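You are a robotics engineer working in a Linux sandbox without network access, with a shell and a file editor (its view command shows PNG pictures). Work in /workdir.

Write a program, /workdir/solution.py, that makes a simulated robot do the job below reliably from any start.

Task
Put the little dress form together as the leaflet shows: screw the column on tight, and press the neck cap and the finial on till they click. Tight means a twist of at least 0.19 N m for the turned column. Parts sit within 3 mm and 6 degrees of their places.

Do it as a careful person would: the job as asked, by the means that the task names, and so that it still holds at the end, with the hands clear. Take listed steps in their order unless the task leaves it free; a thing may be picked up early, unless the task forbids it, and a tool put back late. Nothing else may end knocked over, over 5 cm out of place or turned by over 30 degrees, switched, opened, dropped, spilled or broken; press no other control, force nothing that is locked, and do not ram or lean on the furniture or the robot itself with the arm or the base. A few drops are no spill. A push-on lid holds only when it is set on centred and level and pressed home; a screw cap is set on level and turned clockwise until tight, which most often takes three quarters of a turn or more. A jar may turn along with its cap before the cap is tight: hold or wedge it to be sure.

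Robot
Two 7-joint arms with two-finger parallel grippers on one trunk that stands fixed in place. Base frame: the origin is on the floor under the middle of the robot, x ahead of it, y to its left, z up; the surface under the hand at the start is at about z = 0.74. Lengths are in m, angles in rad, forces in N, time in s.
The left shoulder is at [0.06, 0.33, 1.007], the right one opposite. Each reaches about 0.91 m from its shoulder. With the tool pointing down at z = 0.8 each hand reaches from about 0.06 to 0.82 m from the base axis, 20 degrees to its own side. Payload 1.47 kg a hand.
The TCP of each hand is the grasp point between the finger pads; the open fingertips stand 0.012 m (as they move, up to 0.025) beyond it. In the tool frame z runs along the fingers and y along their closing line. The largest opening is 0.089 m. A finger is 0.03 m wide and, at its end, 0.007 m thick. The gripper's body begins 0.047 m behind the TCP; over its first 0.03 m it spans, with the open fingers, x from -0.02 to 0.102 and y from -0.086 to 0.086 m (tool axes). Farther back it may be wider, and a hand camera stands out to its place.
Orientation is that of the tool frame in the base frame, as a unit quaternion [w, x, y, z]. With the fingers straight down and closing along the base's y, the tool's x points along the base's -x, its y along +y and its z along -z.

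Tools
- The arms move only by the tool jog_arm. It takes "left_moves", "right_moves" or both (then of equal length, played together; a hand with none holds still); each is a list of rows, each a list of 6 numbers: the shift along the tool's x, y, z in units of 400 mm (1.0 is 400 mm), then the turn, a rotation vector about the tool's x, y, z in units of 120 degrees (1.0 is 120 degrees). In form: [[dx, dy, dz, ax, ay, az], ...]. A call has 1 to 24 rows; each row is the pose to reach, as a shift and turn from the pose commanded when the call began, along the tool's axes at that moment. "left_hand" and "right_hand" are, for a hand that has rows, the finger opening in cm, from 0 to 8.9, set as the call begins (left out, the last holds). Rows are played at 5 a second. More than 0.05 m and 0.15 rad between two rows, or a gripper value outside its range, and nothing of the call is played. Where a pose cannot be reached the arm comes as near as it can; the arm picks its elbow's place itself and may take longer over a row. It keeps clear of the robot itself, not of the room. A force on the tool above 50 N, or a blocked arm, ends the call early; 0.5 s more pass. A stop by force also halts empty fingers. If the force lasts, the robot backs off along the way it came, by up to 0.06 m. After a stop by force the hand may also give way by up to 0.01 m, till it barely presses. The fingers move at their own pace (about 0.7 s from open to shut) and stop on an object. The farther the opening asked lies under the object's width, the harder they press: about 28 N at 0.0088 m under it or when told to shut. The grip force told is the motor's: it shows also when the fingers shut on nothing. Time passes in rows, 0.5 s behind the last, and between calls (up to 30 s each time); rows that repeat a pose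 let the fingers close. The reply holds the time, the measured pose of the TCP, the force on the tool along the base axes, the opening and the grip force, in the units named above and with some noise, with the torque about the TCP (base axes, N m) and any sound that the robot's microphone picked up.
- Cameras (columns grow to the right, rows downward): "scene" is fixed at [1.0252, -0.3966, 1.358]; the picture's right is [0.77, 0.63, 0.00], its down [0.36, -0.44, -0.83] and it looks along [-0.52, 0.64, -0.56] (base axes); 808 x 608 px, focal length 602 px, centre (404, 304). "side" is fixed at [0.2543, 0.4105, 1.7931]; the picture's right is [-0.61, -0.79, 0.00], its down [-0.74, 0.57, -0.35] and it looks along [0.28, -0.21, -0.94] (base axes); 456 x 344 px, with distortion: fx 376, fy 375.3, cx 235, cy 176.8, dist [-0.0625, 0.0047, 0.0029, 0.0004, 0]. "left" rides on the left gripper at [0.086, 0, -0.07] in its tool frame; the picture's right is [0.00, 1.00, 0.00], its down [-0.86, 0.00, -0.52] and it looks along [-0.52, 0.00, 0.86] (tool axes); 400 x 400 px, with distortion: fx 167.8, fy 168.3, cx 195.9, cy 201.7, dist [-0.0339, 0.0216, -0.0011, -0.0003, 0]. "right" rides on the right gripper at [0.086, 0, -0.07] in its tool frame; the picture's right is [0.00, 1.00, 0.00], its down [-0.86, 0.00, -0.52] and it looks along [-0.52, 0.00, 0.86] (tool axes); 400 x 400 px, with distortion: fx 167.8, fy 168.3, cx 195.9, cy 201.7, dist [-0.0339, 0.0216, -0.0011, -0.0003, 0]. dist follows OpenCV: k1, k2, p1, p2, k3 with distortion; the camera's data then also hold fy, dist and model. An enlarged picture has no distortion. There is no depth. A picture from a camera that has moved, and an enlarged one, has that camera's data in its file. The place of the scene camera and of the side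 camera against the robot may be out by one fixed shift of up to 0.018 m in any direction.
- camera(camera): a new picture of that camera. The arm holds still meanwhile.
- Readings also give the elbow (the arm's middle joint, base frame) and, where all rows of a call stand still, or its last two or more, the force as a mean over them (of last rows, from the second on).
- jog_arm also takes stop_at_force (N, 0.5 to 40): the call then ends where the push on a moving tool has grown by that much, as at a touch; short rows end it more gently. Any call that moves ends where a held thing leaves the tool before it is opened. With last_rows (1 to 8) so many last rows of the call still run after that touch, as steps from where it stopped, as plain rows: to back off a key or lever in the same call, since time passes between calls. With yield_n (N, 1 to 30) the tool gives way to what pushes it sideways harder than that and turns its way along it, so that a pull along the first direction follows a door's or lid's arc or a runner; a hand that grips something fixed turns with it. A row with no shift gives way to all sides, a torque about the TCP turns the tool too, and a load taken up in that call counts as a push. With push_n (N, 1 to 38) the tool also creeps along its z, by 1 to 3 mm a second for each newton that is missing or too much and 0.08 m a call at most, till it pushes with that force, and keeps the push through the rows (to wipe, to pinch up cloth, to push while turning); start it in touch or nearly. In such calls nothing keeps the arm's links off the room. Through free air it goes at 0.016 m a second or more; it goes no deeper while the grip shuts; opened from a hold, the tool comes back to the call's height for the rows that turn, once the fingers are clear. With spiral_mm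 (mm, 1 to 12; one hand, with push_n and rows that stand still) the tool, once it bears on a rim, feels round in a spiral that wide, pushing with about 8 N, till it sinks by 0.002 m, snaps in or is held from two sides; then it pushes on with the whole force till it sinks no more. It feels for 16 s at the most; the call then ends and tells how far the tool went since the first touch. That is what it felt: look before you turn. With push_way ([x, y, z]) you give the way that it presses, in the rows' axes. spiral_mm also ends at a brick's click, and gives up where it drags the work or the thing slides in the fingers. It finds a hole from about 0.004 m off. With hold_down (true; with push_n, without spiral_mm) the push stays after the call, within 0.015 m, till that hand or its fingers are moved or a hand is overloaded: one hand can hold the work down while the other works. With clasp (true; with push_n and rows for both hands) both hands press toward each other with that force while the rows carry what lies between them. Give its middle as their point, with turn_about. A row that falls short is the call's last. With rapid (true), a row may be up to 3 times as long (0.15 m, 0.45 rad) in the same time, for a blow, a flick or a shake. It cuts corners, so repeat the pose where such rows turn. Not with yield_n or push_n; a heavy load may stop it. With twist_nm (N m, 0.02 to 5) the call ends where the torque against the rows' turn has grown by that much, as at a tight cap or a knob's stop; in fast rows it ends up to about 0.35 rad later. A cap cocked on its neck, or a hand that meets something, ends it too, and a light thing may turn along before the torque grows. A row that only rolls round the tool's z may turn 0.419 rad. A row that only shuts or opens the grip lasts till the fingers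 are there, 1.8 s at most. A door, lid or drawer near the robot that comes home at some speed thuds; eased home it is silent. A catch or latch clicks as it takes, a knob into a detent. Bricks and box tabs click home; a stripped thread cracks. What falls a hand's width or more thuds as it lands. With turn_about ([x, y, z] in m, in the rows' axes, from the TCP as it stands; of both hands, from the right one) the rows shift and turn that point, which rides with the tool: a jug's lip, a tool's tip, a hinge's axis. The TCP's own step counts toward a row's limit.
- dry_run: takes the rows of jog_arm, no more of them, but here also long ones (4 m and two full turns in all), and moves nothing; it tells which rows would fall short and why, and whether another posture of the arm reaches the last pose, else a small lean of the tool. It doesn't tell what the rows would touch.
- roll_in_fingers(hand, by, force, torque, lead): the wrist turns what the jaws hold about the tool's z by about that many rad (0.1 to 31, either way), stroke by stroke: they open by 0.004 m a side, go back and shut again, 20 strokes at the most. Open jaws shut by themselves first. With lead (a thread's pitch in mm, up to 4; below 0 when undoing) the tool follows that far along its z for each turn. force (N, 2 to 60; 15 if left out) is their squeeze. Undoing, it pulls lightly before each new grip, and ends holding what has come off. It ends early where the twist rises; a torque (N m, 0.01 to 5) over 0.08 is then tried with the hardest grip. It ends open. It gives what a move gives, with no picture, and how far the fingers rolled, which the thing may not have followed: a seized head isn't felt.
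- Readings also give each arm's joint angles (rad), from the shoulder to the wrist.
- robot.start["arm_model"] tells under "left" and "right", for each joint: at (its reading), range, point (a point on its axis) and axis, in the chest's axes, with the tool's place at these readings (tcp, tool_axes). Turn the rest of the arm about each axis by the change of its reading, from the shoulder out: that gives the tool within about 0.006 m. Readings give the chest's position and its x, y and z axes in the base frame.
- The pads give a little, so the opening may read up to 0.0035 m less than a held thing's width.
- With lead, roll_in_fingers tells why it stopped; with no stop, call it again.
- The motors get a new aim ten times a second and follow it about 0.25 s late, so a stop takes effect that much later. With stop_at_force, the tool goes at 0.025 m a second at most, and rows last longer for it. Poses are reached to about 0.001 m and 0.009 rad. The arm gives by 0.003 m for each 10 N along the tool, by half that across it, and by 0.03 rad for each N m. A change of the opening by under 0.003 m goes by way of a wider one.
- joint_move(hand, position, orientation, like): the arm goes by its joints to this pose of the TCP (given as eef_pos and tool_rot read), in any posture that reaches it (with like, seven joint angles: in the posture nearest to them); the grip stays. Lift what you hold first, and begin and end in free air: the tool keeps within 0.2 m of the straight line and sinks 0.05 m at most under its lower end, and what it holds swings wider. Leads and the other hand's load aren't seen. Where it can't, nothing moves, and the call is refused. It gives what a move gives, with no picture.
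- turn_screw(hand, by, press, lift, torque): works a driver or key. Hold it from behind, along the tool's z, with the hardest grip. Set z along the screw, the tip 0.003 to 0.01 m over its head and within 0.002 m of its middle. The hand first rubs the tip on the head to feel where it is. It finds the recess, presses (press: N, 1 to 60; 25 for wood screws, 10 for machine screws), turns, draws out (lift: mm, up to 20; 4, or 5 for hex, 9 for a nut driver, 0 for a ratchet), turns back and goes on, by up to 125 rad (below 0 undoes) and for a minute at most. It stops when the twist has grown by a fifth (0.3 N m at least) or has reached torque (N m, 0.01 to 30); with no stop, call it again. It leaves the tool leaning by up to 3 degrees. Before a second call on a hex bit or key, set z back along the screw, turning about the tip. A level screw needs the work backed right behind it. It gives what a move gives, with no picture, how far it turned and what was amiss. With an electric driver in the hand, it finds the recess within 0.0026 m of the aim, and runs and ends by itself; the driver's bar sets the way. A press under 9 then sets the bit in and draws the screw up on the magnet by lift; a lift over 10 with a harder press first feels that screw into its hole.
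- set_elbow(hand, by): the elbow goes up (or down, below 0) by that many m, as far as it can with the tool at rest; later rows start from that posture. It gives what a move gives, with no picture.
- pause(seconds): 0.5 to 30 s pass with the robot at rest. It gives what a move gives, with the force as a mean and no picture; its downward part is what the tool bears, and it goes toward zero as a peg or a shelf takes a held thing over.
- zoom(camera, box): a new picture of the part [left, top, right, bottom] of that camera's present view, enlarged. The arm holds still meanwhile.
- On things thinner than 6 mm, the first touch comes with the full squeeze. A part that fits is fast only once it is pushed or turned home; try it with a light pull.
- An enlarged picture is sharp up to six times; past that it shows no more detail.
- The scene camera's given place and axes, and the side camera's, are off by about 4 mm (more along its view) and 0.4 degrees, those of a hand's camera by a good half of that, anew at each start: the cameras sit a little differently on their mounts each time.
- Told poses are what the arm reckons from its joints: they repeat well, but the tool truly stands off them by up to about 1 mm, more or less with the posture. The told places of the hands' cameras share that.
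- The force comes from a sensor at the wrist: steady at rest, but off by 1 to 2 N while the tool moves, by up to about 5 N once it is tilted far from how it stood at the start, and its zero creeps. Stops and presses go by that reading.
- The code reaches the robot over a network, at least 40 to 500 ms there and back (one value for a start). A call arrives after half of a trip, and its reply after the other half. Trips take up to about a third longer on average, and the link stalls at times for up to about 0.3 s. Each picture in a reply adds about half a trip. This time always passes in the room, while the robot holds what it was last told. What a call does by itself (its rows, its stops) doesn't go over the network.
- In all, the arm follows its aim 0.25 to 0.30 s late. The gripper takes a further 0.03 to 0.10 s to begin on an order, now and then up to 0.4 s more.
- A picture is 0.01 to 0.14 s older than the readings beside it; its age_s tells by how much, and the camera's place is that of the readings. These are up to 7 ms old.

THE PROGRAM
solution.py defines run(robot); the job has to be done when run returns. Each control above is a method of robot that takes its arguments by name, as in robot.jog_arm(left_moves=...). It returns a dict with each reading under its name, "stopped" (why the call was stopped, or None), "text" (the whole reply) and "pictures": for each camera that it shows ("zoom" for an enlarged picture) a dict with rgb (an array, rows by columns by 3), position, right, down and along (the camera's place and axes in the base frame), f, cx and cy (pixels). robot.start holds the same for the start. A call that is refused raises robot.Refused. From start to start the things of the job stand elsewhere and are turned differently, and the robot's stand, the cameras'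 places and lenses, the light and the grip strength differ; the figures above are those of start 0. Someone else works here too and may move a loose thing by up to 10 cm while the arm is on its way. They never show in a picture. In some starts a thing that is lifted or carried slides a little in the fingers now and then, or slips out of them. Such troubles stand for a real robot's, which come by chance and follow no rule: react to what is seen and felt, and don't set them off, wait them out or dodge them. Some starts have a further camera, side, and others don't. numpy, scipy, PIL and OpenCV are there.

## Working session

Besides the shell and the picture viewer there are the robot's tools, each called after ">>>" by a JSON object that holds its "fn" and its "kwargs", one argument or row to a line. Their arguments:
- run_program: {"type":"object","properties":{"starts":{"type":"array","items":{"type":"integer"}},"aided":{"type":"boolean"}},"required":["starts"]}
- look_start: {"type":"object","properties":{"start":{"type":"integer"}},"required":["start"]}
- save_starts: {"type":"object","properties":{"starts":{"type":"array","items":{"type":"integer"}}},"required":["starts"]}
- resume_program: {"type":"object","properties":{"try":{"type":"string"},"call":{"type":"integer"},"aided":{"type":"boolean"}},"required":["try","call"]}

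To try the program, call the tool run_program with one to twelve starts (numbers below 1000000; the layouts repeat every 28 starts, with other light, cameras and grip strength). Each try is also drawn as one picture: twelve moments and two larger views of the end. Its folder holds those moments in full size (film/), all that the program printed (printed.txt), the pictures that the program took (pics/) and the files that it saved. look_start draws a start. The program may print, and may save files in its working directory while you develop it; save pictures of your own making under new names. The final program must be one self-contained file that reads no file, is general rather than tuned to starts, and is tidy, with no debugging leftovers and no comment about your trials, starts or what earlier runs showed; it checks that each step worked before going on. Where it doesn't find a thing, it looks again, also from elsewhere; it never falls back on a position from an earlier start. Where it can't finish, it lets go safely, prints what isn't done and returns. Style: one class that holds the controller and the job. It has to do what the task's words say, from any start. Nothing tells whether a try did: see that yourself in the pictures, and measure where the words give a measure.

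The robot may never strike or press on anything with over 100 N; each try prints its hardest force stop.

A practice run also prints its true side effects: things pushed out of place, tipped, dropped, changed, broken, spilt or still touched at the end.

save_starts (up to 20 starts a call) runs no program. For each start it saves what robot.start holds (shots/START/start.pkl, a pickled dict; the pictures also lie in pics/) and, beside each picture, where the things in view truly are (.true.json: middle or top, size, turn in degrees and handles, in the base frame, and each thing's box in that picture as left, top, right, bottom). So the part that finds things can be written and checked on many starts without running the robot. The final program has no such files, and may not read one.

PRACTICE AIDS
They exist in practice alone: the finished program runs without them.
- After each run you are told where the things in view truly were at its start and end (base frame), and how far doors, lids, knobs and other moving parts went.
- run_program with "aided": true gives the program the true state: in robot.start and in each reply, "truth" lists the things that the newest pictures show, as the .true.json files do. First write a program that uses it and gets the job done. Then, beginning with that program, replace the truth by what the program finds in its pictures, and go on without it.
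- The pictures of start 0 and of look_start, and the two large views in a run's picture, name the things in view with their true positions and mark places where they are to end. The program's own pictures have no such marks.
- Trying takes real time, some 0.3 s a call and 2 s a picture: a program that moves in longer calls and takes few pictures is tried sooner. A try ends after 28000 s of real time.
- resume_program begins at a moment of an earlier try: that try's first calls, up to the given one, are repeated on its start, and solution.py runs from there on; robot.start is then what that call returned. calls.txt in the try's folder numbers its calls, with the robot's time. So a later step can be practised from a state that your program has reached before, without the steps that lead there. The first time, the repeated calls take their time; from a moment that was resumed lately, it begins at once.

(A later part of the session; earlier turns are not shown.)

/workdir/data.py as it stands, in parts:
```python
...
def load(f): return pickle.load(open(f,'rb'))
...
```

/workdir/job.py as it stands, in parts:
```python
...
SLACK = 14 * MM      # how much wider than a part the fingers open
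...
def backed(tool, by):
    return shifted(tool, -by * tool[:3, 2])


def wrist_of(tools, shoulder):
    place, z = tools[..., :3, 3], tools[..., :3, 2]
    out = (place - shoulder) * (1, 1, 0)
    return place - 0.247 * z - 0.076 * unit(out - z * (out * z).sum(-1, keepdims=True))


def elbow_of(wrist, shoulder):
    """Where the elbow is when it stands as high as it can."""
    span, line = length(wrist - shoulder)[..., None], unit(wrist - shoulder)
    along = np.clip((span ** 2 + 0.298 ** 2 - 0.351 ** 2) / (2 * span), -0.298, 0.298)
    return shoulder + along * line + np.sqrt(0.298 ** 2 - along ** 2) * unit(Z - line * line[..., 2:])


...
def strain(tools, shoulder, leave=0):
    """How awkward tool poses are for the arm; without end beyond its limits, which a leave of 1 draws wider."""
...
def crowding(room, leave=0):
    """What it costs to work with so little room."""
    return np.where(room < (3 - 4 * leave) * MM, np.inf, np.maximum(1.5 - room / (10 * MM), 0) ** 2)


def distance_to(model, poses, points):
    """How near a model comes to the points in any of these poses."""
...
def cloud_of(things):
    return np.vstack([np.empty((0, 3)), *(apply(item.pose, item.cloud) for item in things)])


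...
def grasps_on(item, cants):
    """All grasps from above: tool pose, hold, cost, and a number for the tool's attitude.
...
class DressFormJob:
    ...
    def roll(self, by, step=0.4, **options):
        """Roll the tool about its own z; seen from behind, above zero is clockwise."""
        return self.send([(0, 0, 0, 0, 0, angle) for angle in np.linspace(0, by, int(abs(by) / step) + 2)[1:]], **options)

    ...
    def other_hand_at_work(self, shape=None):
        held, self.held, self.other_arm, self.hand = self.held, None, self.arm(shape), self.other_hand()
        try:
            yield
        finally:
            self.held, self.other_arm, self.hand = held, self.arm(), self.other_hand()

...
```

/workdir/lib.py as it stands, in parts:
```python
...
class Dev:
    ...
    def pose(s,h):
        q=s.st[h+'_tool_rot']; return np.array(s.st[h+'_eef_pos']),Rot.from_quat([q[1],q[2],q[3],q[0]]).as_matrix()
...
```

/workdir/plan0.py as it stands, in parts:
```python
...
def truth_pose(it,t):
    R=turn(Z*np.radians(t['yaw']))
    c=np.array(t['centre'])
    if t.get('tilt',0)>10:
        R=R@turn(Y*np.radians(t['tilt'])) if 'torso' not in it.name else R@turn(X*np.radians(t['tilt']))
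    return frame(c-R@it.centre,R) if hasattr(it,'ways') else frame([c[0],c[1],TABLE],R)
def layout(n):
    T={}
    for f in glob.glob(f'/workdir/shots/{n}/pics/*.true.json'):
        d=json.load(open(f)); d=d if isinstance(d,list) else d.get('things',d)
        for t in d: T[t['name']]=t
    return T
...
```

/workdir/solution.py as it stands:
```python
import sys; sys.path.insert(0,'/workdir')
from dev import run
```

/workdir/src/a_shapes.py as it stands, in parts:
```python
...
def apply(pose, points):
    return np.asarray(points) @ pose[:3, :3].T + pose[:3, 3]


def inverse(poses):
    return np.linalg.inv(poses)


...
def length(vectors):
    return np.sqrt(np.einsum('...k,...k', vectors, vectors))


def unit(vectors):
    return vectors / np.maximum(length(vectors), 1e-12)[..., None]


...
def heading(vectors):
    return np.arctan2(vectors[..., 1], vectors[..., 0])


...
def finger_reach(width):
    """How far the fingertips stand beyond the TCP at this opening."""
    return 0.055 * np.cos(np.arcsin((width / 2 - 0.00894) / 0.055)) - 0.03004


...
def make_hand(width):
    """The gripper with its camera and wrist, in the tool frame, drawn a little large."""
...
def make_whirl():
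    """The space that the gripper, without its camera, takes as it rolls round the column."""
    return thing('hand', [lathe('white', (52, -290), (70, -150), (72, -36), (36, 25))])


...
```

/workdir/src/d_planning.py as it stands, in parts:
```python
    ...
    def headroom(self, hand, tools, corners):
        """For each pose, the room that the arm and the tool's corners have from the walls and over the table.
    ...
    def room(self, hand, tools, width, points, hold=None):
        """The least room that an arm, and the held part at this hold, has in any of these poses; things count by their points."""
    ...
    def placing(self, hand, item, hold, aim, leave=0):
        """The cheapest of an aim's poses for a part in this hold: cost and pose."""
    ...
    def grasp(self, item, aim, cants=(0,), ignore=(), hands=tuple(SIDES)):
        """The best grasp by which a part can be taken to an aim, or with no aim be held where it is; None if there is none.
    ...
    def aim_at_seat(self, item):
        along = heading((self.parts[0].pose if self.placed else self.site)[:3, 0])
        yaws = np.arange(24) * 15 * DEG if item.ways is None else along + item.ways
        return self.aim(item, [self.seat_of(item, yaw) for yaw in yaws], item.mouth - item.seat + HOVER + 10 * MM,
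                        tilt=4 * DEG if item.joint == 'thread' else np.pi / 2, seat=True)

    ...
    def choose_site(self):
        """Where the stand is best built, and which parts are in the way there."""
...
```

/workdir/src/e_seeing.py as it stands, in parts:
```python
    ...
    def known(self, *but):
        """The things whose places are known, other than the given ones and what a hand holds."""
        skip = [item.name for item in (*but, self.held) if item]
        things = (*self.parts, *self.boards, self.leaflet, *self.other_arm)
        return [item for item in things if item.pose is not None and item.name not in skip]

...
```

```bash
cd /workdir && cat dev.py plan0.py build.py; ls; ls runs 2>/dev/null | tail -5
```

```text
import sys,time,pickle,traceback,json
sys.path.insert(0,'/workdir')
from job import *
import job as J
def short(n): return n.split()[0][:3]+n.split()[1][:3] if ' ' in n else n
def mm(v): return '['+' '.join('%.1f'%x for x in np.asarray(v)*1000)+']'
class Dev(DressFormJob):
    def __init__(s,robot):
        s.n=0; s.wall=1; s.T={}; s.fresh=set(); s.logf=open('log.txt','w',buffering=1); s.t0=time.process_time(); s.np=0; s.notes=[]
        super().__init__(robot)
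        pickle.dump(robot.start,open('start.pkl','wb'))
    def log(s,*a): print('%d t%.0f'%(s.n,s.readings['t']),*a,file=s.logf)
    def call(s,name,**k):
        s.n+=1; e0=s.read('elbow'); r=super().call(name,**k)
        if r.get('truth') is not None and r.get('pictures'):
            s.fresh={t['name'] for t in r['truth']}
            for t in r['truth']: s.T[t['name']]=t
        extra=[l for l in r['text'].split('\n') if l and not l.startswith(('left_','right_','t:','chest','zoom','picture'))]
        extra=[l for l in extra if 'joints allow' not in l and 'by as much as was asked' not in l]
        if name not in('zoom','set_elbow') and extra and (r['stopped'] or any(w in r['text'] for w in('heard','reach','leant','short'))): s.log('  !',name,s.hand,{a:b for a,b in k.items() if 'moves' not in a},' '.join(extra)[:170],'F',s.read('wrist_force'))
        if name=='set_elbow': s.log('  elbow',s.hand,e0.round(2),s.read('elbow').round(2),'ideal',elbow_of(wrist_of(s.tool(),s.shoulders[s.hand]),s.shoulders[s.hand]).round(2))
        s.wall=min(s.wall,s.table[1,1]-s.read('elbow','left')[1])
        return r
    def state(s):
        return dict(poses={i.name:None if i.pose is None else i.pose.copy() for i in (*s.parts,*s.boards,s.leaflet)},hand=s.hand,held=s.held and s.held.name,hold=s.hold,site=s.site,placed=s.placed,table=s.table,
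            readings={k:v for k,v in s.readings.items() if k not in('pictures','truth','arm_model')},cams={h:(c.mount,c.mat) for h,c in s.cameras.items()},other=[(t.name,t.pose) for t in s.other_arm],truth={k:v for k,v in s.T.items()},fresh=s.fresh)
    def view_of(s,p):
        who=[f.name for f in traceback.extract_stack() if f.filename.endswith('job.py') and f.name not in('look','view_of')][-1]
        d=s.state(); d['pic']=dict(p,rgb=cv2.imencode('.png',p['rgb'])[1]); pickle.dump(d,open('s%03d_%s.pkl'%(s.n,who),'wb')); s.np+=1
        return super().view_of(p)
    def err(s,it,pose=None):
        pose=it.pose if pose is None else pose
        if pose is None: return 'NONE'
        if it.name not in s.T: return 'at'+mm(apply(pose,it.centre))+' t%.1f'%np.degrees(lean_of(pose))
        t=s.T[it.name]; e=apply(pose,it.centre)-t['centre']; y=''
        if getattr(it,'ways',1) is not None: y=' y%.1f'%np.degrees(wrap(2*(heading(pose[:3,0])-np.radians(t['yaw'])))/2)
        return ('' if it.name in s.fresh else '~')+'e'+mm(e)+' t%.1f/%s'%(np.degrees(lean_of(pose)),t.get('tilt'))+y
    def survey(s):
        super().survey(); s.log('table',s.table.round(3).ravel(),'cam',[mm(c.mount[:3,3]) for c in s.cameras.values()])
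        for i in (*s.parts,*s.boards,s.leaflet): s.log('  ',short(i.name),s.err(i))
    def choose_site(s):
        w=super().choose_site(); s.log('site',s.site[:2,3].round(3),round(np.degrees(heading(s.site[:3,0]))),[i.name for i in w]); return w
    def plan(s,item,to_seat):
        t=time.process_time(); g,a=super().plan(item,to_seat)
        if g: s.log('plan',short(item.name),g.hand,'seat' if a.seat else 'aside','c%.1f'%g.cost,'tilt%.0f'%np.degrees(np.arccos(min(1,-g.tool[2,2]))),'roll%.0f'%np.degrees(wrap(yaw_of(g.tool)-heading(g.tool[:3,3]-s.shoulders[g.hand]))),'tip',mm(apply(inverse(g.hold),Z*finger_reach(item.width))),'cpu%.0f'%(time.process_time()-t))
        else: s.log('plan',short(item.name),'NONE')
        return g,a
    def recognise(s,item,view):
        r=super().recognise(item,view); s.log('  recognise',short(item.name),s.err(item),['%.2f/%.0f'%(x.overlap,np.degrees(lean_of(x.pose))) for x in r]); return r
    def confirm(s,item,g,v):
        r=super().confirm(item,g,v); s.log('  confirm',r,s.err(item),'sc%.2f'%s.score(item,v[-1])); return r
    def score(s,item,v): return fit(item,item.pose,[v],leeway(0.05,0.05),s.known(item),0.5*MM).score
    def measure_hold(s,v):
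        b=s.hold
        try: super().measure_hold(v)
        finally:
            d=inverse(b)@s.hold; s.log('  hold w%.1f f%.0f'%(s.opening()*1000,s.read('finger_force')),'d',mm(apply(s.hold,s.held.centre)-apply(b,s.held.centre)),'r%.1f'%np.degrees(length(turn_of(d))),s.err(s.held),'sc%.2f'%s.score(s.held,v))
    def find_foot(s,v,*a):
        b=s.parts[0].pose; r=super().find_foot(v,*a); s.log('  foot',r,'d',mm((s.parts[0].pose-b)[:3,3]),s.err(s.parts[0]),'sc%.2f'%s.score(s.parts[0],v[-1])); return r
    def find_guide(s,g,v):
        b=g.pose; r=super().find_guide(g,v); s.log('  guide',short(g.name),r,'d',mm((g.pose-b)[:3,3]),s.err(g),'sc%.2f'%s.score(g,v[-1])); return r
    def lower(s,goal):
        s.goal=goal
        try: super().lower(goal)
        finally: s.goal=None
    goal=None
    def foot_to_hold(s):
        t=time.process_time(); f,g=super().foot_to_hold()
        s.log('  holder',*((f.name,'c%.1f'%g.cost,'tilt%.0f'%np.degrees(np.arccos(min(1,-g.tool[2,2]))),'camz%.2f'%g.tool[2,0],'tip',mm(apply(inverse(g.hold),Z*finger_reach(f.width)))) if g else ['NONE']),'cpu%.0f'%(time.process_time()-t)); return f,g
    def free_sector(s,b):
        r=super().free_sector(b); s.log('  sector',np.round(r,1)); return r
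    def press(s):
        s.goal=s.seat_of(s.held,0)
        try: super().press()
        finally: s.goal=None
    def feel(s,g,f,**k):
        r=super().feel(g,f,**k)
        if s.goal is not None and s.held: s.log('  feel',f,r,'above%.1f'%(s.above(s.goal)*1000),'off',mm((s.held.pose-s.goal)[:2,3]),'F',s.read('wrist_force'))
        return r
    def roll(s,by,step=0.4,**k):
        r=super().roll(by,step,**k); s.log('  roll %.2f'%by,k,'z%.1f'%(s.tool()[2,3]*1000),'xy',mm(s.tool()[:2,3]),'T',s.read('wrist_torque')[2],'F',s.read('wrist_force'),'w%.1f'%(s.opening()*1000)); return r
    def check_seated(s,item):
        try: super().check_seated(item)
        finally: s.log('  seated',short(item.name),s.err(item),'z',s.T.get(item.name,{}).get('foot_top_z'))
    def search(s,item):
        s.log('search',item.name)
        try: super().search(item)
        finally: s.log('  found',s.err(item))
    def recover(s):
        e=sys.exc_info()[1]; s.log('SETBACK',e,[f.name for f in traceback.extract_tb(e.__traceback__) if f.filename.endswith('job.py')][-4:]); s.notes.append(str(e)); super().recover()
def run(robot,cls=Dev):
    d=cls(robot); J.print=d.log
    try: d.assemble()
    except BaseException as e:
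        d.log(traceback.format_exc()); print('CRASH',repr(e)[:150])
    d.log('END placed',d.placed,'cpu%.0f'%(time.process_time()-d.t0),'pics',d.np,'wall%.2f'%d.wall)
    print('placed',d.placed,'setbacks',d.notes)
def restore(f):
    d=pickle.load(open(f,'rb')); j=DressFormJob(Record(start=pickle.load(open(f.rsplit('/',1)[0]+'/start.pkl','rb'))))
    j.readings.update(d['readings']); j.hand,j.hold,j.site,j.placed,j.table=d['hand'],d['hold'],d['site'],d['placed'],d['table']
    for i in (*j.parts,*j.boards,j.leaflet):
        i.pose=d['poses'][i.name]
        if i.name==d['held']: j.held=i
    for h,(e,m) in d['cams'].items(): j.cameras[h].mount,j.cameras[h].mat=e,m
    j.T=d['truth']; j.fresh=d['fresh']; v=j.view_of(dict(d['pic'],rgb=cv2.imdecode(d['pic']['rgb'],1))); return j,v
import sys,pickle,json,time,glob
sys.path.insert(0,'/workdir')
from job import *
def truth_pose(it,t):
    R=turn(Z*np.radians(t['yaw']))
    c=np.array(t['centre'])
    if t.get('tilt',0)>10:
        R=R@turn(Y*np.radians(t['tilt'])) if 'torso' not in it.name else R@turn(X*np.radians(t['tilt']))
    return frame(c-R@it.centre,R) if hasattr(it,'ways') else frame([c[0],c[1],TABLE],R)
def layout(n):
    T={}
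    for f in glob.glob(f'/workdir/shots/{n}/pics/*.true.json'):
        d=json.load(open(f)); d=d if isinstance(d,list) else d.get('things',d)
        for t in d: T[t['name']]=t
    return T
def desc(j,g):
    if g is None: return 'NONE'
    t=np.degrees(np.arccos(min(1,-g.tool[2,2]))); r=np.degrees(wrap(yaw_of(g.tool)-heading(g.tool[:3,3]-j.shoulders[g.hand])))
    tip=apply(inverse(g.hold),Z*finger_reach(g.w))*1000
    return f"{g.hand[0]} c{g.cost:.1f} t{t:.0f} r{r:.0f} tip{tip[0]:.0f},{tip[2]:.0f}"
if __name__=='__main__':
  for n in map(int,sys.argv[1:]):
    j=DressFormJob(Record(start=pickle.load(open(f'/workdir/shots/{n}/start.pkl','rb')))); T=layout(n)
    for it in (*j.parts,*j.boards): it.pose=truth_pose(it,T[it.name])
    if 'leaflet' in T: j.leaflet.pose=truth_pose(j.leaflet,T['leaflet'])
    near=min(0.46,min(middle_of(p)[0] for p in j.parts)-0.06); near=max(v for v in (0.35,0.41,0.46) if v<=near+0.011)
    j.table=np.array([[near,-0.65],[1.1,0.56]]); t0=time.time()
    way=j.choose_site(); print(n,'near',near,'site',j.site[:2,3].round(3),round(np.degrees(heading(j.site[:3,0]))),'keep' if length(j.site[:2,3]-j.parts[0].pose[:2,3])<0.002 else '','aside',[p.name for p in way],'%.1fs'%(time.time()-t0))
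    out=[]
    def aside(p):
        a=j.aim_aside(p); g=j.grasp(p,a)
        if g: g.w=p.width; p.pose=j.placing(g.hand,p,g.hold,a)[1]; j.hand=g.hand
        out.append(f"[aside {p.name.split()[1]} {desc(j,g)} -> {p.pose[:2,3].round(2)}]")
    for p in way: aside(p)
    for p in j.parts:
        t0=time.time(); a=j.aim_at_seat(p); g=j.grasp(p,a)
        if g is None: aside(p); a=j.aim_at_seat(p); g=j.grasp(p,a)
        if g: g.w=p.width; j.hand=g.hand
        p.pose=j.placing(g.hand,p,g.hold,a)[1] if g else a.poses[0]
        if p.joint=='thread' and g:
            t=p.pose@inverse(g.hold); R=j.readings; R[g.hand+'_eef_pos']=t[:3,3]; R[g.hand+'_tool_rot']=np.roll(Rotation.from_matrix(t[:3,:3]).as_quat(),1); R[g.hand+'_elbow']=elbow_of(wrist_of(t,j.shoulders[g.hand]),j.shoulders[g.hand]); R[g.hand+'_joint angles']=[0]*7; R[g.hand+'_grip_width']=p.width
            j.held,j.hold=p,g.hold; f,h=j.foot_to_hold()
            if h: h.w=f.width; out.append('HOLD '+desc(j,h)+' cz%.1f'%h.tool[2,0]+' sector %.1f'%np.ptp(j.free_sector([skinned(posed(make_hand(f.width + SLACK), backed(h.tool, by))) for by in (0, STANDOFF)])))
            else: out.append('HOLD NONE')
            j.held=None
        j.placed+=1
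        out.append(f"{p.name.split()[1][:4]} {'c%.1f'%g.cost if g else 'NONE'} {time.time()-t0:.0f}s")
    print('   '+' | '.join(out))
import glob,sys
s=''.join(open(f).read() for f in sorted(glob.glob('/workdir/src/[a-z]_*.py')))
open('/workdir/job.py','w').write(s)
if 'final' in sys.argv: open('/workdir/solution.py','w').write(s)
__pycache__
build.py
col.py
data.py
dev.py
dv.py
exp1.py
job.py
lib.py
mont.py
off.py
pics
pk.py
plan0.py
rect.py
runs
shots
solution.py
src
start0
t1.py
t10.py
t11.py
t12.py
t13.py
t14.py
t15.py
t2.py
t3.py
t4.py
t5.py
t6.py
t7.py
t8.py
t9.py
tab.py
tmp
tune.py
017_start3
017_start30
017_start34
017_start41
017_start5
```

View /workdir/start0/pics/000_scene.png

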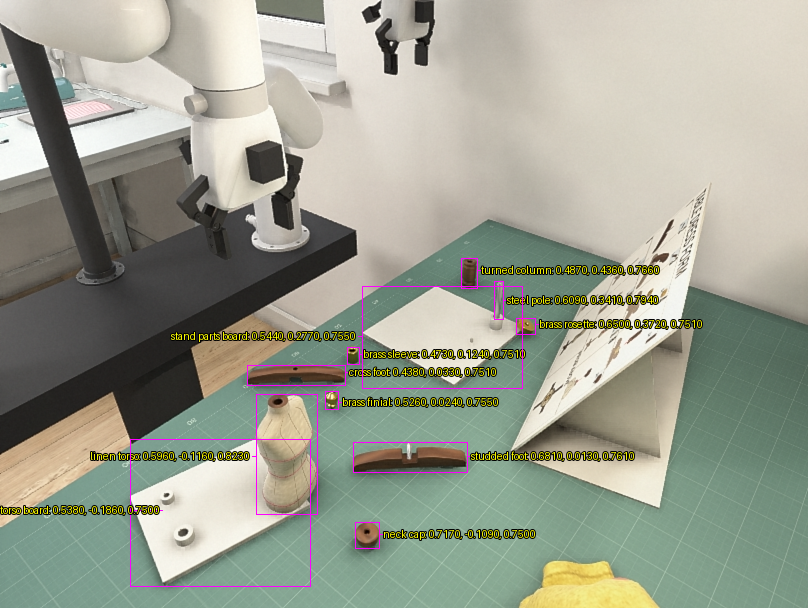

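```bash
cd /workdir && export OMP_NUM_THREADS=1 OPENBLAS_NUM_THREADS=1 && python build.py && timeout 500 python plan0.py 0 3 2>&1 | tail; ls shots
```

```text
0 near 0.35 site [0.64  0.124] 60  aside [] 0.5s
   foot c1.4 3s | foot c1.1 3s | rose c4.6 1s | HOLD NONE | colu c0.5 1s | pole c0.5 1s | slee c0.7 1s | tors c1.4 0s | cap c2.4 0s | fini c1.3 0s
3 near 0.35 site [ 0.48  -0.028] 15  aside [] 0.3s
   foot c1.2 3s | foot c1.4 2s | rose c3.5 1s | HOLD r c4.1 t60 r-24 tip-56,17 cz0.9 sector 2.3 | colu c0.5 1s | pole c0.5 1s | slee c0.7 1s | tors c1.2 1s | cap c1.6 0s | fini c1.0 0s
0
1
10
11
12
13
2
3
4
5
6
7
8
9
```

```bash
cd /workdir && export OMP_NUM_THREADS=1 OPENBLAS_NUM_THREADS=1 && cat > t16.py <<'EOF'
from plan0 import *
n=int(sys.argv[1])
j=DressFormJob(Record(start=pickle.load(open(f'/workdir/shots/{n}/start.pkl','rb')))); T=layout(n)
for it in (*j.parts,*j.boards): it.pose=truth_pose(it,T[it.name])
if 'leaflet' in T: j.leaflet.pose=truth_pose(j.leaflet,T['leaflet'])
j.table=np.array([[0.35,-0.65],[1.1,0.56]]); j.choose_site()
for p in j.parts[:3]:
    p.pose=j.aim_at_seat(p).poses[0]; j.placed+=1
p=j.parts[3]; a=j.aim_at_seat(p); g=j.grasp(p,a); j.hand=g.hand
p.pose=j.placing(g.hand,p,g.hold,a)[1]
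t=p.pose@inverse(g.hold); R=j.readings; R[g.hand+'_eef_pos']=t[:3,3]; R[g.hand+'_tool_rot']=np.roll(Rotation.from_matrix(t[:3,:3]).as_quat(),1); R[g.hand+'_elbow']=elbow_of(wrist_of(t,j.shoulders[g.hand]),j.shoulders[g.hand]); R[g.hand+'_joint angles']=[0]*7; R[g.hand+'_grip_width']=p.width
j.held,j.hold=p,g.hold
print('screwer',g.hand,t[:3,3].round(3),'site yaw',np.degrees(heading(j.site[:3,0])))
with j.other_hand_at_work(make_whirl()):
    for foot in j.parts[:2]:
        tools,holds,costs,att=grasps_on(foot,(0,))
        st=strain(tools,j.shoulders[j.hand])
        rows={}
        for k in np.argsort(costs+st):
            if not np.isfinite(st[k]): continue
            tip=apply(tools[k],Z*finger_reach(foot.width))-j.site[:3,3]
            out=unit(tip*(1,1,0)); tilt=np.degrees(np.arcsin(-tools[k][:3,2]@out))
            if tilt<5 or length(tip[:2])<0.05: continue
            key=(round(np.degrees(heading(out))),round(tilt),tools[k][:3,0]@out>0)
            if len(rows.setdefault(key,[]))>25: continue
            way=[backed(tools[k],by) for by in (0,.02,.04)]
            m=make_hand(foot.width+SLACK)
            r=[distance_to(m,way,cloud_of([o])) for o in j.other_arm]+[distance_to(m,way,cloud_of(j.known(foot,*j.other_arm))),j.headroom(j.hand,way,m.points).min(),j.room(j.hand,way,foot.width+SLACK,cloud_of(j.known(foot)))]
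            rows[key].append((costs[k]+st[k]+crowding(r[-1]),costs[k],st[k],np.round(np.array(r)*1000),round(length(tip[:2])*1000),round(tip[2]*1000)))
        for key in sorted(rows):
            b=min(rows[key],key=lambda r:(r[0],-r[3][-1])); print(foot.name[:5],key,'tot %.1f hold %.1f strain %.1f'%b[:3],*b[3:])
EOF
python t16.py 3; python t16.py 0
```

```text
screwer left [ 0.48  -0.028  0.817] site yaw 15.000000000000002
studd (-165, 7, np.False_) tot inf hold 1.6 strain 0.1 [-37. -14.  20.  -3.  -3.] 54 0
studd (-165, 15, np.False_) tot inf hold 1.6 strain 0.2 [-16.  13.  24.  -1.  -1.] 62 3
studd (-165, 22, np.False_) tot inf hold 2.1 strain 0.4 [-13.  30.  23.  -2.  -2.] 51 4
studd (-165, 30, np.False_) tot inf hold 1.8 strain 0.7 [-9. 30. 27. -1. -1.] 56 6
studd (-165, 37, np.False_) tot inf hold 1.8 strain 0.9 [-7. 30. 30. -2. -2.] 62 7
studd (-165, 38, np.False_) tot inf hold 1.6 strain 0.9 [-8. 30. 30. -6. -6.] 60 6
studd (-165, 45, np.False_) tot inf hold 2.2 strain 1.2 [-9. 30. 30. -1. -1.] 62 9
studd (-165, 52, np.False_) tot inf hold 2.3 strain 1.6 [ 2. 30. 30.  7.  2.] 59 13
studd (-165, 53, np.False_) tot inf hold 2.1 strain 1.6 [ 4. 30. 30. -5. -5.] 62 9
studd (-165, 60, np.False_) tot 4.1 hold 2.0 strain 2.0 [13. 30. 30. 15. 13.] 56 17
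studd (15, 7, np.True_) tot inf hold 1.9 strain 0.1 [-38.  30.  25.  -3.  -3.] 54 0
studd (15, 15, np.True_) tot inf hold 1.9 strain 0.4 [-14.  30.  30.  -1.  -1.] 62 3
studd (15, 22, np.True_) tot inf hold 2.4 strain 0.7 [-11.  30.  24.  -2.  -2.] 51 4
studd (15, 30, np.True_) tot inf hold 2.3 strain 1.5 [-11.  30.  26.  -3.  -3.] 53 5
cross (-75, 7, np.False_) tot inf hold 1.6 strain 0.2 [-37.  30.  20.  -3.  -3.] 54 0
cross (-75, 7, np.True_) tot inf hold 2.3 strain 0.3 [-19.  30.  29.  -0.  -0.] 73 1
cross (-75, 8, np.False_) tot inf hold 1.6 strain 0.2 [-30.  30.  18.   4. -30.] 63 3
cross (-75, 8, np.True_) tot inf hold 2.6 strain 0.3 [-19.  30.  30.  12. -19.] 73 5
cross (-75, 15, np.False_) tot inf hold 1.6 strain 0.3 [-16.  30.  24.  -1.  -1.] 62 3
cross (-75, 15, np.True_) tot inf hold 1.9 strain 0.6 [-14.  30.  30.  -1.  -1.] 62 3
cross (-75, 22, np.False_) tot inf hold 2.1 strain 0.5 [-13.  30.  23.  -2.  -2.] 51 4
cross (-75, 22, np.True_) tot inf hold 1.9 strain 0.9 [-12.  30.  30.  -5.  -5.] 61 3
cross (-75, 30, np.False_) tot inf hold 1.8 strain 0.8 [-9. 30. 27. -1. -1.] 56 6
cross (-75, 30, np.True_) tot inf hold 2.1 strain 1.3 [-10.  30.  27.  -1.  -1.] 56 6
cross (-75, 37, np.False_) tot inf hold 2.9 strain 1.0 [-5. 30. 30.  6. -5.] 63 10
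cross (-75, 37, np.True_) tot inf hold 2.3 strain 1.8 [ 0. 30. 26. 12.  0.] 52 12
cross (-75, 38, np.False_) tot inf hold 1.8 strain 1.0 [-9. 30. 28. -2. -2.] 55 7
cross (-75, 38, np.True_) tot inf hold 2.1 strain 1.8 [ 2. 30. 30.  3.  2.] 56 9
cross (-75, 45, np.False_) tot inf hold 2.2 strain 1.3 [-9. 30. 24. -1. -1.] 62 9
cross (-75, 45, np.True_) tot 5.0 hold 2.3 strain 2.4 [ 9. 30. 26. 12.  9.] 53 13
cross (-75, 52, np.False_) tot inf hold 3.3 strain 1.7 [ 3. 30. 20. 10.  3.] 60 14
cross (-75, 52, np.True_) tot inf hold 2.3 strain 3.0 [ 20.  30.  18. -34. -34.] 53 15
cross (-75, 53, np.False_) tot inf hold 2.3 strain 1.7 [ 2. 30. 20.  7.  2.] 59 13
cross (-75, 53, np.True_) tot inf hold 2.8 strain 3.0 [ 24.  30.  19. -28. -28.] 56 17
cross (-75, 60, np.False_) tot 4.3 hold 2.0 strain 2.1 [11. 30. 12. 12. 11.] 54 16
cross (-75, 60, np.True_) tot inf hold 2.4 strain 3.6 [ 24.  30.  11. -69. -69.] 52 15
cross (105, 7, np.False_) tot inf hold 2.0 strain 0.4 [-20. -25.  13.  -0.  -0.] 73 1
cross (105, 7, np.True_) tot inf hold 2.3 strain 0.2 [-19. -25.  29.  -0.  -0.] 73 1
cross (105, 8, np.False_) tot inf hold 2.0 strain 0.3 [-37. -35.  24.  22. -66.] 56 9
cross (105, 8, np.True_) tot inf hold 1.9 strain 0.2 [-29. -30.  29.   4. -68.] 63 3
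cross (105, 15, np.False_) tot inf hold 1.6 strain 0.5 [-16.  -9.  24.  -1.  -1.] 62 3
cross (105, 15, np.True_) tot inf hold 1.9 strain 0.4 [-14.  -9.  30.  -1.  -1.] 62 3
cross (105, 22, np.False_) tot inf hold 2.1 strain 0.7 [-13.   6.  24.  -2.  -2.] 51 4
cross (105, 22, np.True_) tot inf hold 1.9 strain 0.8 [-12.  12.  30.  -5.  -5.] 61 3
cross (105, 30, np.False_) tot inf hold 1.8 strain 0.9 [-9. 30. 27. -1. -1.] 56 6
cross (105, 30, np.True_) tot inf hold 2.1 strain 1.2 [-10.  30.  27.  -1.  -1.] 56 6
cross (105, 37, np.False_) tot inf hold 2.6 strain 1.2 [ -6.  30.  30. -16. -16.] 70 2
cross (105, 37, np.True_) tot inf hold 2.5 strain 1.7 [ 12.  30.  30. -20. -20.] 69 1
cross (105, 38, np.False_) tot inf hold 1.8 strain 1.2 [-9. 30. 28. -2. -2.] 55 7
cross (105, 38, np.True_) tot inf hold 2.1 strain 1.7 [ 7. 30. 30. -2. -2.] 62 7
cross (105, 45, np.False_) tot inf hold 2.2 strain 1.5 [-9. 30. 30. -1. -1.] 62 9
cross (105, 45, np.True_) tot inf hold 2.5 strain 2.3 [18. 30. 30. -1. -1.] 62 9
cross (105, 52, np.False_) tot inf hold 1.9 strain 1.9 [ 1. 30. 30.  4.  1.] 58 12
cross (105, 52, np.True_) tot inf hold 2.8 strain 2.9 [24. 30. 30. -8. -8.] 56 17
cross (105, 53, np.False_) tot inf hold 2.3 strain 1.9 [ 2. 30. 30.  7.  2.] 59 13
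cross (105, 53, np.True_) tot inf hold 3.8 strain 3.0 [24. 30. 30. -5. -5.] 57 18
cross (105, 60, np.False_) tot 4.6 hold 2.0 strain 2.5 [13. 30. 30. 15. 13.] 56 17
cross (105, 60, np.True_) tot inf hold 2.8 strain 3.9 [ 24.  30.  30. -60. -60.] 57 18
screwer left [0.64  0.124 0.817] site yaw 59.99999999999999
studd (-120, 7, np.False_) tot inf hold 1.6 strain 0.1 [-37.   5.  20.  -3.  -3.] 54 0
studd (-120, 8, np.False_) tot inf hold 2.3 strain 0.1 [-19.  17.  16.  12. -19.] 73 5
studd (-120, 15, np.False_) tot inf hold 1.6 strain 0.2 [-16.  30.  24.  -1.  -1.] 62 3
studd (-120, 22, np.False_) tot inf hold 2.1 strain 0.4 [-13.  30.  23.  -2.  -2.] 51 4
studd (-120, 30, np.False_) tot inf hold 1.8 strain 0.7 [-9. 30. 23. -1. -1.] 56 6
studd (-120, 37, np.False_) tot inf hold 3.1 strain 0.9 [-3. 30. -1. -4. -4.] 67 7
studd (-120, 38, np.False_) tot inf hold 1.8 strain 0.9 [-6. 30.  0. -2. -2.] 62 7
studd (-120, 45, np.False_) tot inf hold 2.2 strain 1.2 [-9. 30. -2. -1. -1.] 62 9
studd (-120, 52, np.False_) tot inf hold 3.3 strain 1.6 [  8.  30.  -1. -14. -14.] 66 6
studd (-120, 53, np.False_) tot inf hold 2.1 strain 1.6 [-1. 30. -4. 16. -1.] 55 16
studd (-120, 60, np.False_) tot inf hold 2.0 strain 2.0 [11. 30. -0. 12. -0.] 54 16
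cross (150, 7, np.False_) tot inf hold 2.0 strain 0.6 [-37. -42.  24.  -2.  -2.] 56 9
cross (150, 7, np.True_) tot inf hold 2.3 strain 0.7 [-36. -42.  25.  -2.  -2.] 56 9
cross (150, 15, np.False_) tot inf hold 1.8 strain 0.6 [-28. -33.  21.  -7.  -7.] 50 9
cross (150, 15, np.True_) tot inf hold 2.1 strain 0.9 [-26. -33.  21.  -7.  -7.] 50 9
cross (150, 22, np.False_) tot inf hold 2.0 strain 0.7 [-12. -14.  23. -12. -12.] 52 9
cross (150, 22, np.True_) tot inf hold 2.3 strain 1.1 [-10. -14.  23. -12. -12.] 52 9
cross (150, 30, np.False_) tot inf hold 2.0 strain 0.9 [-12.  -5.  23. -12. -12.] 52 10
cross (150, 30, np.True_) tot inf hold 2.3 strain 1.5 [-13.  -5.  23. -12. -12.] 52 10
cross (150, 37, np.False_) tot inf hold 2.2 strain 1.1 [-10.  13.  27.  -7.  -7.] 54 13
cross (150, 37, np.True_) tot inf hold 2.3 strain 2.0 [  0.  14.  26. -12. -12.] 52 12
cross (150, 38, np.False_) tot inf hold 1.8 strain 1.2 [ -9.  18.  28. -26. -26.] 55 7
cross (150, 45, np.False_) tot inf hold 2.2 strain 1.5 [-8. 30. 27. -7. -7.] 54 15
cross (150, 45, np.True_) tot inf hold 2.5 strain 2.6 [11. 30. 27. -7. -7.] 54 15
cross (150, 52, np.False_) tot inf hold 2.1 strain 1.8 [-1. 30. 24. -8. -8.] 55 16
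cross (150, 52, np.True_) tot inf hold 2.4 strain 3.2 [ 22.  30.  23. -34. -34.] 55 16
cross (150, 53, np.False_) tot inf hold 2.3 strain 1.9 [  7.  30.  15. -41. -41.] 65 5
cross (150, 60, np.False_) tot inf hold 2.0 strain 2.3 [13. 30. 21. -9. -9.] 56 17
cross (150, 60, np.True_) tot inf hold 2.3 strain 3.9 [ 24.  30.  21. -87. -87.] 56 17
```

```bash
cd /workdir && ls runs | tr '\n' ' '; for r in runs/01[4-7]*; do if [ -f $r/log.txt ]; then n=$(grep -c -E "twist|roll" $r/log.txt); echo "$r $n"; fi; done; grep -n -A45 "def screw" tmp/src_v1/f_job.py | head -80
```

```text
001_start0 003_start8 004_start1 005_start1 005_start4 006_start11 006_start3 007_start11 008_start11 009_start11 010_start0 010_start13 011_start0 011_start10 011_start2 011_start29 011_start34 011_start35 011_start37 011_start4 011_start40 011_start41 011_start5 011_start8 012_start11 012_start3 012_start30 012_start32 012_start38 012_start57 012_start59 012_start67 013_start11 013_start3 014_start3 015_start11 016_start11 016_start30 016_start5 017_start11 017_start3 017_start30 017_start34 017_start41 017_start5 runs/015_start11 0
runs/016_start11 0
runs/016_start30 0
runs/016_start5 0
runs/017_start11 0
runs/017_start3 0
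runs/017_start30 0
runs/017_start34 0
runs/017_start41 0
runs/017_start5 0
186:    def screw(self):
187-        """Turn the held column clockwise till it is tight, pressing on it so that the feet stay put."""
188-        item, start, height = self.held, self.tool(), self.held.pose[2, 3]
189-        back, on = self.free_sector()
190-        if on - back < 0.8:
191-            raise Setback('there is no room to turn the column')
192-        angle, turns, snug, zero = 0, 0, False, self.read('wrist_torque')[2]
193-        while turns < 45:
194-            yaw = self.stance()[5]
195-            if not snug and on - angle > 0.05:
196-                snug = bool(self.roll(on - angle, 0.3, push_n=8, twist_nm=0.1))
197-            while snug and angle + yaw - self.stance()[5] < on:
198-                self.roll(0.08, 0.04, push_n=15)
199-                twist = abs(self.read('wrist_torque')[2] - zero)
200-                if twist > TIGHT:
201-                    self.roll(-0.03, 0.04, push_n=1)
202-                    return
203-                snug = twist > 0.04 or angle + yaw - self.stance()[5] < 0.5
204-            turns += yaw - self.stance()[5]
205-            sunk = min(turns * 0.18 * MM, 4 * MM)
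206-            self.held = None
207-            self.set_fingers(item.width + 10 * MM)
208-            self.move(shifted(self.tool(), Z * (start[2, 3] - sunk - self.tool()[2, 3])))
209-            self.roll(back - angle - yaw + self.stance()[5], 0.4)
210-            self.set_fingers(0)
211-            self.held, angle = item, back
212-        raise Setback('the column does not get tight')
213-
214-    def check_seated(self, item):
215-        """See that a part that has been let go sits where it should."""
216-        guide = self.parts[item.guide or 0]
217-        view = self.look(np.vstack([apply(other.pose, other.points) for other in (item, guide)]), 10 * MM)
218-        if item is not guide:
219-            self.find_guide(guide, [view])
220-            item.pose = self.seat_of(item, heading(item.pose[:3, 0]))
221-        result = fit(item, item.pose, [view], leeway((3, 3, 0.5) if item is guide else (0.5, 0.5, 3), (0.3, 0.3, 3)), self.known(), 3 * MM)
222-        raised = (result.pose - item.pose)[2, 3]
223-        if result.score < 0.35 or raised > 3 * MM:
224-            item.pose = result.pose
225-            raise Setback(f'the {item.name} does not sit right')
226-        item.pose = shifted(result.pose, -Z * raised)
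227-
228-    def fit_on(self, aim):
229-        """Put the held part on the stand, in the way that its joint asks."""
230-        item = self.held
231-        if item.guide is None:
```

```bash
cd /workdir && for r in runs/013_start11 runs/013_start3 runs/014_start3; do echo == $r; ls $r | head -5 | tr '\n' ' '; f=$(ls $r/log.txt $r/printed.txt 2>/dev/null); grep -h -E "roll " $f | tail -32 | cut -c1-170; done; cat exp1.py | head -60
```

```text
== runs/013_start11
calls.txt film film.png log.txt pics 160 t281   roll 2.60 {'push_n': 8, 'twist_nm': 0.1} z822.9 xy [458.2 27.0] T 0.02 F [-3.6 -0.2  8.2] w26.6
163 t288   roll -5.00 {} z818.8 xy [457.5 27.1] T 0.01 F [-0.9 -0.5  0.2] w36.3
165 t295   roll 5.00 {'push_n': 8, 'twist_nm': 0.1} z818.3 xy [458.8 27.1] T 0.04 F [-2.3  0.7  7. ] w26.6
168 t301   roll -5.00 {} z817.2 xy [457.9 27.5] T 0.02 F [-0.4 -0.5 -0.1] w36.6
170 t307   roll 5.00 {'push_n': 8, 'twist_nm': 0.1} z816.3 xy [458.6 27.0] T 0.02 F [-2.1  0.6  9.2] w26.6
173 t314   roll -5.00 {} z816.6 xy [458.2 27.5] T -0.01 F [ 0.1 -0.2  0.2] w36.3
175 t320   roll 5.00 {'push_n': 8, 'twist_nm': 0.1} z815.8 xy [458.3 27.1] T 0.03 F [-2.4  0.9  9.5] w26.6
178 t326   roll -5.00 {} z815.8 xy [457.8 27.8] T 0.0 F [-0.6 -0.3  0.3] w36.3
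180 t333   roll 5.00 {'push_n': 8, 'twist_nm': 0.1} z814.6 xy [458.0 26.7] T 0.03 F [-1.3  0.6  7.7] w26.6
183 t339   roll -5.00 {} z815.5 xy [458.3 28.4] T -0.01 F [-0.1 -0.3  0. ] w36.6
185 t344   roll 5.00 {'push_n': 8, 'twist_nm': 0.1} z815.0 xy [459.0 26.2] T -0.01 F [-0.6 -0.2  0. ] w26.6
186 t346   roll 0.08 {'push_n': 15} z814.9 xy [461.0 24.9] T 0.14 F [-3.5  2.  15. ] w26.6
187 t347   roll 0.08 {'push_n': 15} z814.0 xy [461.3 24.7] T 0.1 F [-1.6  0.4 12.5] w26.6
188 t349   roll 0.08 {'push_n': 15} z813.5 xy [461.4 24.5] T 0.19 F [-2.   0.8 14.6] w26.3
189 t350   roll 0.08 {'push_n': 15} z813.2 xy [461.4 24.0] T 0.2 F [-2.3  1.6 14.8] w26.3
190 t352   roll 0.08 {'push_n': 15} z813.0 xy [461.4 23.8] T 0.24 F [-2.4  1.1 14.7] w26.3
191 t353   roll 0.08 {'push_n': 15} z812.7 xy [461.5 23.7] T 0.31 F [-2.2 -0.6 14.6] w26.6
192 t354   roll -0.03 {'push_n': 1} z812.7 xy [461.0 24.1] T -0.04 F [ 0.8 -1.6  5.6] w26.6
== runs/013_start3
calls.txt film film.png log.txt pics 188 t289   roll -5.00 {} z816.7 xy [513.3 -11.4] T 0.01 F [-0.4 -0.2  0.8] w36.8
190 t294   roll 5.00 {'push_n': 8, 'twist_nm': 0.1} z815.2 xy [512.2 -13.2] T 0.03 F [-3.6  0.7  8.3] w26.8
193 t300   roll -5.00 {} z815.5 xy [513.1 -11.4] T 0.0 F [-0.4  0.   1. ] w36.8
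195 t306   roll 5.00 {'push_n': 8, 'twist_nm': 0.1} z814.4 xy [512.6 -12.8] T 0.02 F [-2.4 -0.1  7.2] w26.4
198 t312   roll -5.00 {} z814.7 xy [513.3 -11.1] T 0.01 F [-0.1  0.   0.7] w36.4
200 t318   roll 5.00 {'push_n': 8, 'twist_nm': 0.1} z813.5 xy [512.7 -12.9] T 0.02 F [-3.9  0.8  9.2] w26.8
203 t324   roll -5.00 {} z814.3 xy [513.6 -11.3] T 0.01 F [-0.2 -0.1  0.5] w36.8
205 t328   roll 5.00 {'push_n': 8, 'twist_nm': 0.1} z813.4 xy [514.2 -13.6] T -0.01 F [-0.2 -0.2  0.8] w26.8
206 t329   roll 0.08 {'push_n': 15} z811.6 xy [516.0 -14.9] T 0.03 F [-2.5  2.3 13. ] w26.8
207 t331   roll 0.08 {'push_n': 15} z810.0 xy [516.5 -15.2] T 0.09 F [-2.3  1.1 12.7] w26.8
208 t332   roll 0.08 {'push_n': 15} z809.9 xy [516.6 -15.5] T 0.14 F [-2.7  0.5 14.2] w26.4
209 t333   roll 0.08 {'push_n': 15} z809.8 xy [516.3 -15.8] T 0.17 F [-2.4  0.6 13.9] w26.4
210 t335   roll 0.08 {'push_n': 15} z809.7 xy [516.4 -16.1] T 0.21 F [-3.3  1.1 15.8] w26.4
211 t336   roll 0.08 {'push_n': 15} z809.6 xy [516.9 -16.5] T 0.21 F [-1.9  0.1 14. ] w26.8
212 t337   roll 0.08 {'push_n': 15} z809.5 xy [517.0 -16.8] T 0.24 F [-3.5 -0.2 15.2] w26.8
213 t339   roll 0.08 {'push_n': 15} z809.2 xy [516.9 -16.9] T 0.22 F [-1.7 -1.  14.3] w26.8
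214 t340   roll 0.08 {'push_n': 15} z808.9 xy [516.8 -17.2] T 0.22 F [-1.3 -1.1 14.4] w26.8
215 t341   roll 0.08 {'push_n': 15} z808.7 xy [516.6 -17.7] T 0.19 F [-1.7 -1.8 14.6] w26.8
216 t343   roll 0.08 {'push_n': 15} z808.8 xy [516.1 -18.4] T 0.17 F [-2.  -1.8 14.3] w26.8
217 t344   roll 0.08 {'push_n': 15} z808.5 xy [515.8 -18.0] T 0.16 F [-2.4 -1.6 15.1] w26.8
218 t345   roll 0.08 {'push_n': 15} z808.4 xy [516.0 -17.3] T 0.18 F [-3.1  0.  14.3] w26.8
219 t347   roll 0.08 {'push_n': 15} z806.6 xy [516.0 -16.2] T 0.03 F [-3.8  0.3 12.8] w26.8
222 t352   roll -3.63 {} z811.8 xy [514.9 -13.9] T 0.01 F [-0.4 -0.1  0.9] w36.0
224 t355   roll 5.00 {'push_n': 8, 'twist_nm': 0.1} z811.8 xy [514.7 -15.6] T 0.0 F [-0.7  0.   1. ] w26.8
225 t356   roll 0.08 {'push_n': 15} z811.4 xy [517.3 -16.5] T 0.14 F [-4.2  1.9 14.3] w26.8
226 t357   roll 0.08 {'push_n': 15} z810.1 xy [517.5 -17.3] T 0.13 F [-2.3  0.9 13.6] w26.8
227 t359   roll 0.08 {'push_n': 15} z809.5 xy [517.5 -17.7] T 0.12 F [-3.1  0.8 15.1] w26.8
228 t360   roll 0.08 {'push_n': 15} z809.1 xy [517.5 -18.0] T 0.08 F [-3.2  0.8 15.3] w26.8
229 t361   roll 0.08 {'push_n': 15} z809.0 xy [517.1 -18.9] T 0.21 F [-3.8 -0.7 15.2] w26.4
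230 t363   roll 0.08 {'push_n': 15} z809.0 xy [516.8 -19.3] T 0.26 F [-3.2  0.  15. ] w26.8
231 t364   roll 0.08 {'push_n': 15} z809.2 xy [516.5 -19.6] T 0.28 F [-3.9 -0.5 15.1] w26.8
232 t365   roll -0.03 {'push_n': 1} z809.2 xy [517.3 -17.8] T -0.04 F [ 0.1 -1.6  6.9] w26.8
== runs/014_start3
calls.txt film film.png pics printed.txt import sys; sys.path.insert(0,'/workdir')
from lib import *
Z=0.74
# name: (grip width, fingertip height above the part's bottom, height, seat z, mouth z)
PART={'studded foot':(0.018,0.008,0.042,0,0),'cross foot':(0.018,0.008,0.023,0,0.030),'brass rosette':(0.032,0.002,0.009,0.0225,0.042),
'turned column':(0.026,0.026,0.052,0.0315,0.042),'steel pole':(0.010,0.067,0.092,0.05,0.084),'brass sleeve':(0.018,0.004,0.022,0.084,0.16),
'linen torso':(0.022,0.139,0.15,0.1055,0.155),'neck cap':(0.028,0.0095,0.021,0.2465,0.2555),'brass finial':(0.018,0.014,0.030,0.2595,0.2675)}
class E(Dev):
    def hz(s,h,p):
        d=np.linalg.norm((p-SH[h])[:2]); return min(1.10,0.76+np.sqrt(0.635**2-(d-0.076)**2))
    def see(s):
        r=s.call('camera',camera='scene'); s.merge(r)
    def merge(s,r):
        for t in r.get('truth',[]): s.K[t['name']]=t
    def tr(s,*names):
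        s.see()
        for n in names: print('   truth',n,s.K[n]['centre'],s.K[n]['foot_top_z'],s.K[n]['yaw'],s.K[n]['tilt'])
    def park(s,h):
        sg=1 if h=='left' else -1; p=np.array([0.33,0.40*sg,1.10])
        s.travel(h,p,down(s.az(h,p)),z=1.10)
    def pick(s,n,h=None):
        t=s.K[n]; c=np.array(t['centre']); W,g,H,_,_=PART[n]
        h=h or min(SH,key=lambda h:np.linalg.norm((c-SH[h])[:2]))
        o='left' if h=='right' else 'right'
        if abs(s.pose(o)[0][1])<0.38 or s.pose(o)[0][0]>0.4: s.park(o)
        az=s.az(h,c); psi=az+(1.57 if c[0]>0.66 and h=='left' else 0); off=0
        if 'foot' in n or 'torso' in n:
            psi=az+wrap(2*(np.radians(t['yaw'])-az))/2
            if 'foot' in n: off=0.028
        z0=t['foot_top_z'][0]; R=down(psi); p=np.r_[c[:2],z0+g+tip(W)]-off*R[:,0]
        tag=n.split()[0][:3]+n.split()[1][:3]
        s.travel(h,p+[0,0,0.06],R,z=s.hz(h,p),w=W+0.02); s.fine(h,p+[0,0,0.06],R)
        s.zoom(h,c,max(t['size'])*0.6+0.005,tag+'_pre')
        s.go(h,(p+[0,0,0.01],R)); s.fine(h,p,R)
        s.zoom(h,c,max(t['size'])*0.6+0.005,tag+'_at')
        s.grip(h,0); 
        s.zoom(h,c,max(t['size'])*0.6+0.005,tag+'_shut')
        p,R=s.pose(h); s.held=(R.T@(np.r_[c[:2],z0]-p)); s.psi=psi; s.tag=tag; s.h=h; s.n_=n
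        s.go(h,(p+[0,0,0.07],R),show=True)
        s.zoom(h,c+[0,0,0.07],max(t['size'])*0.6+0.005,tag+'_up')
        s.zoom('scene',c+[0,0,0.07],max(t['size'])*0.6+0.01,tag+'_sc')
        return h
    def over(s,z,psi=None):
        h=s.h; R=down(s.az(h,s.site) if psi is None else psi); p=np.r_[s.site[:2],Z+z]-R@s.held
        p0,R0=s.pose(h); a=p+[0,0,0.025]; m=p0+(a-p0)*0.5; m[2]=a[2]; s.go(h,(m,R),(a,R))
        if s.st[h+'_grip_width']<0.003: s.tr(s.n_); raise SystemExit
        r=0.03 if 'foot' not in s.n_ and 'torso' not in s.n_ else 0.07
        s.zoom(h,np.r_[s.site[:2],Z+z+0.012],r,s.tag+'_hov')
        s.fine(h,p,R)
        s.zoom(h,np.r_[s.site[:2],Z+z],r,s.tag+'_low'); s.zoom('scene',np.r_[s.site[:2],Z+z],r,s.tag+'_lowsc')
        return p,R
    def bottom(s):
        p,R=s.pose(s.h); b=p+R@s.held; print('   bottom at',np.round((b-np.r_[s.site[:2],Z])*1000,1)); return b[2]-Z
    def lower(s,z,f=4):
        p,R=s.pose(s.h); b=(p+R@s.held)[2]-Z
        s.go(s.h,(p+[0,0,z-b],R),step=0.005,stop_at_force=f,show=True); return s.bottom()
    def still(s,n=3,**k):
        s.call('jog_arm',show=True,**{s.h+'_moves':[[0]*6]*n},**k); return s.bottom()
    def release(s):
        h=s.h; s.grip(h,PART[s.n_][0]+0.016,show=False); p,R=s.pose(h)
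```

```bash
cd /workdir && cat solution.py
```

```text
import sys; sys.path.insert(0,'/workdir')
from dev import run
```

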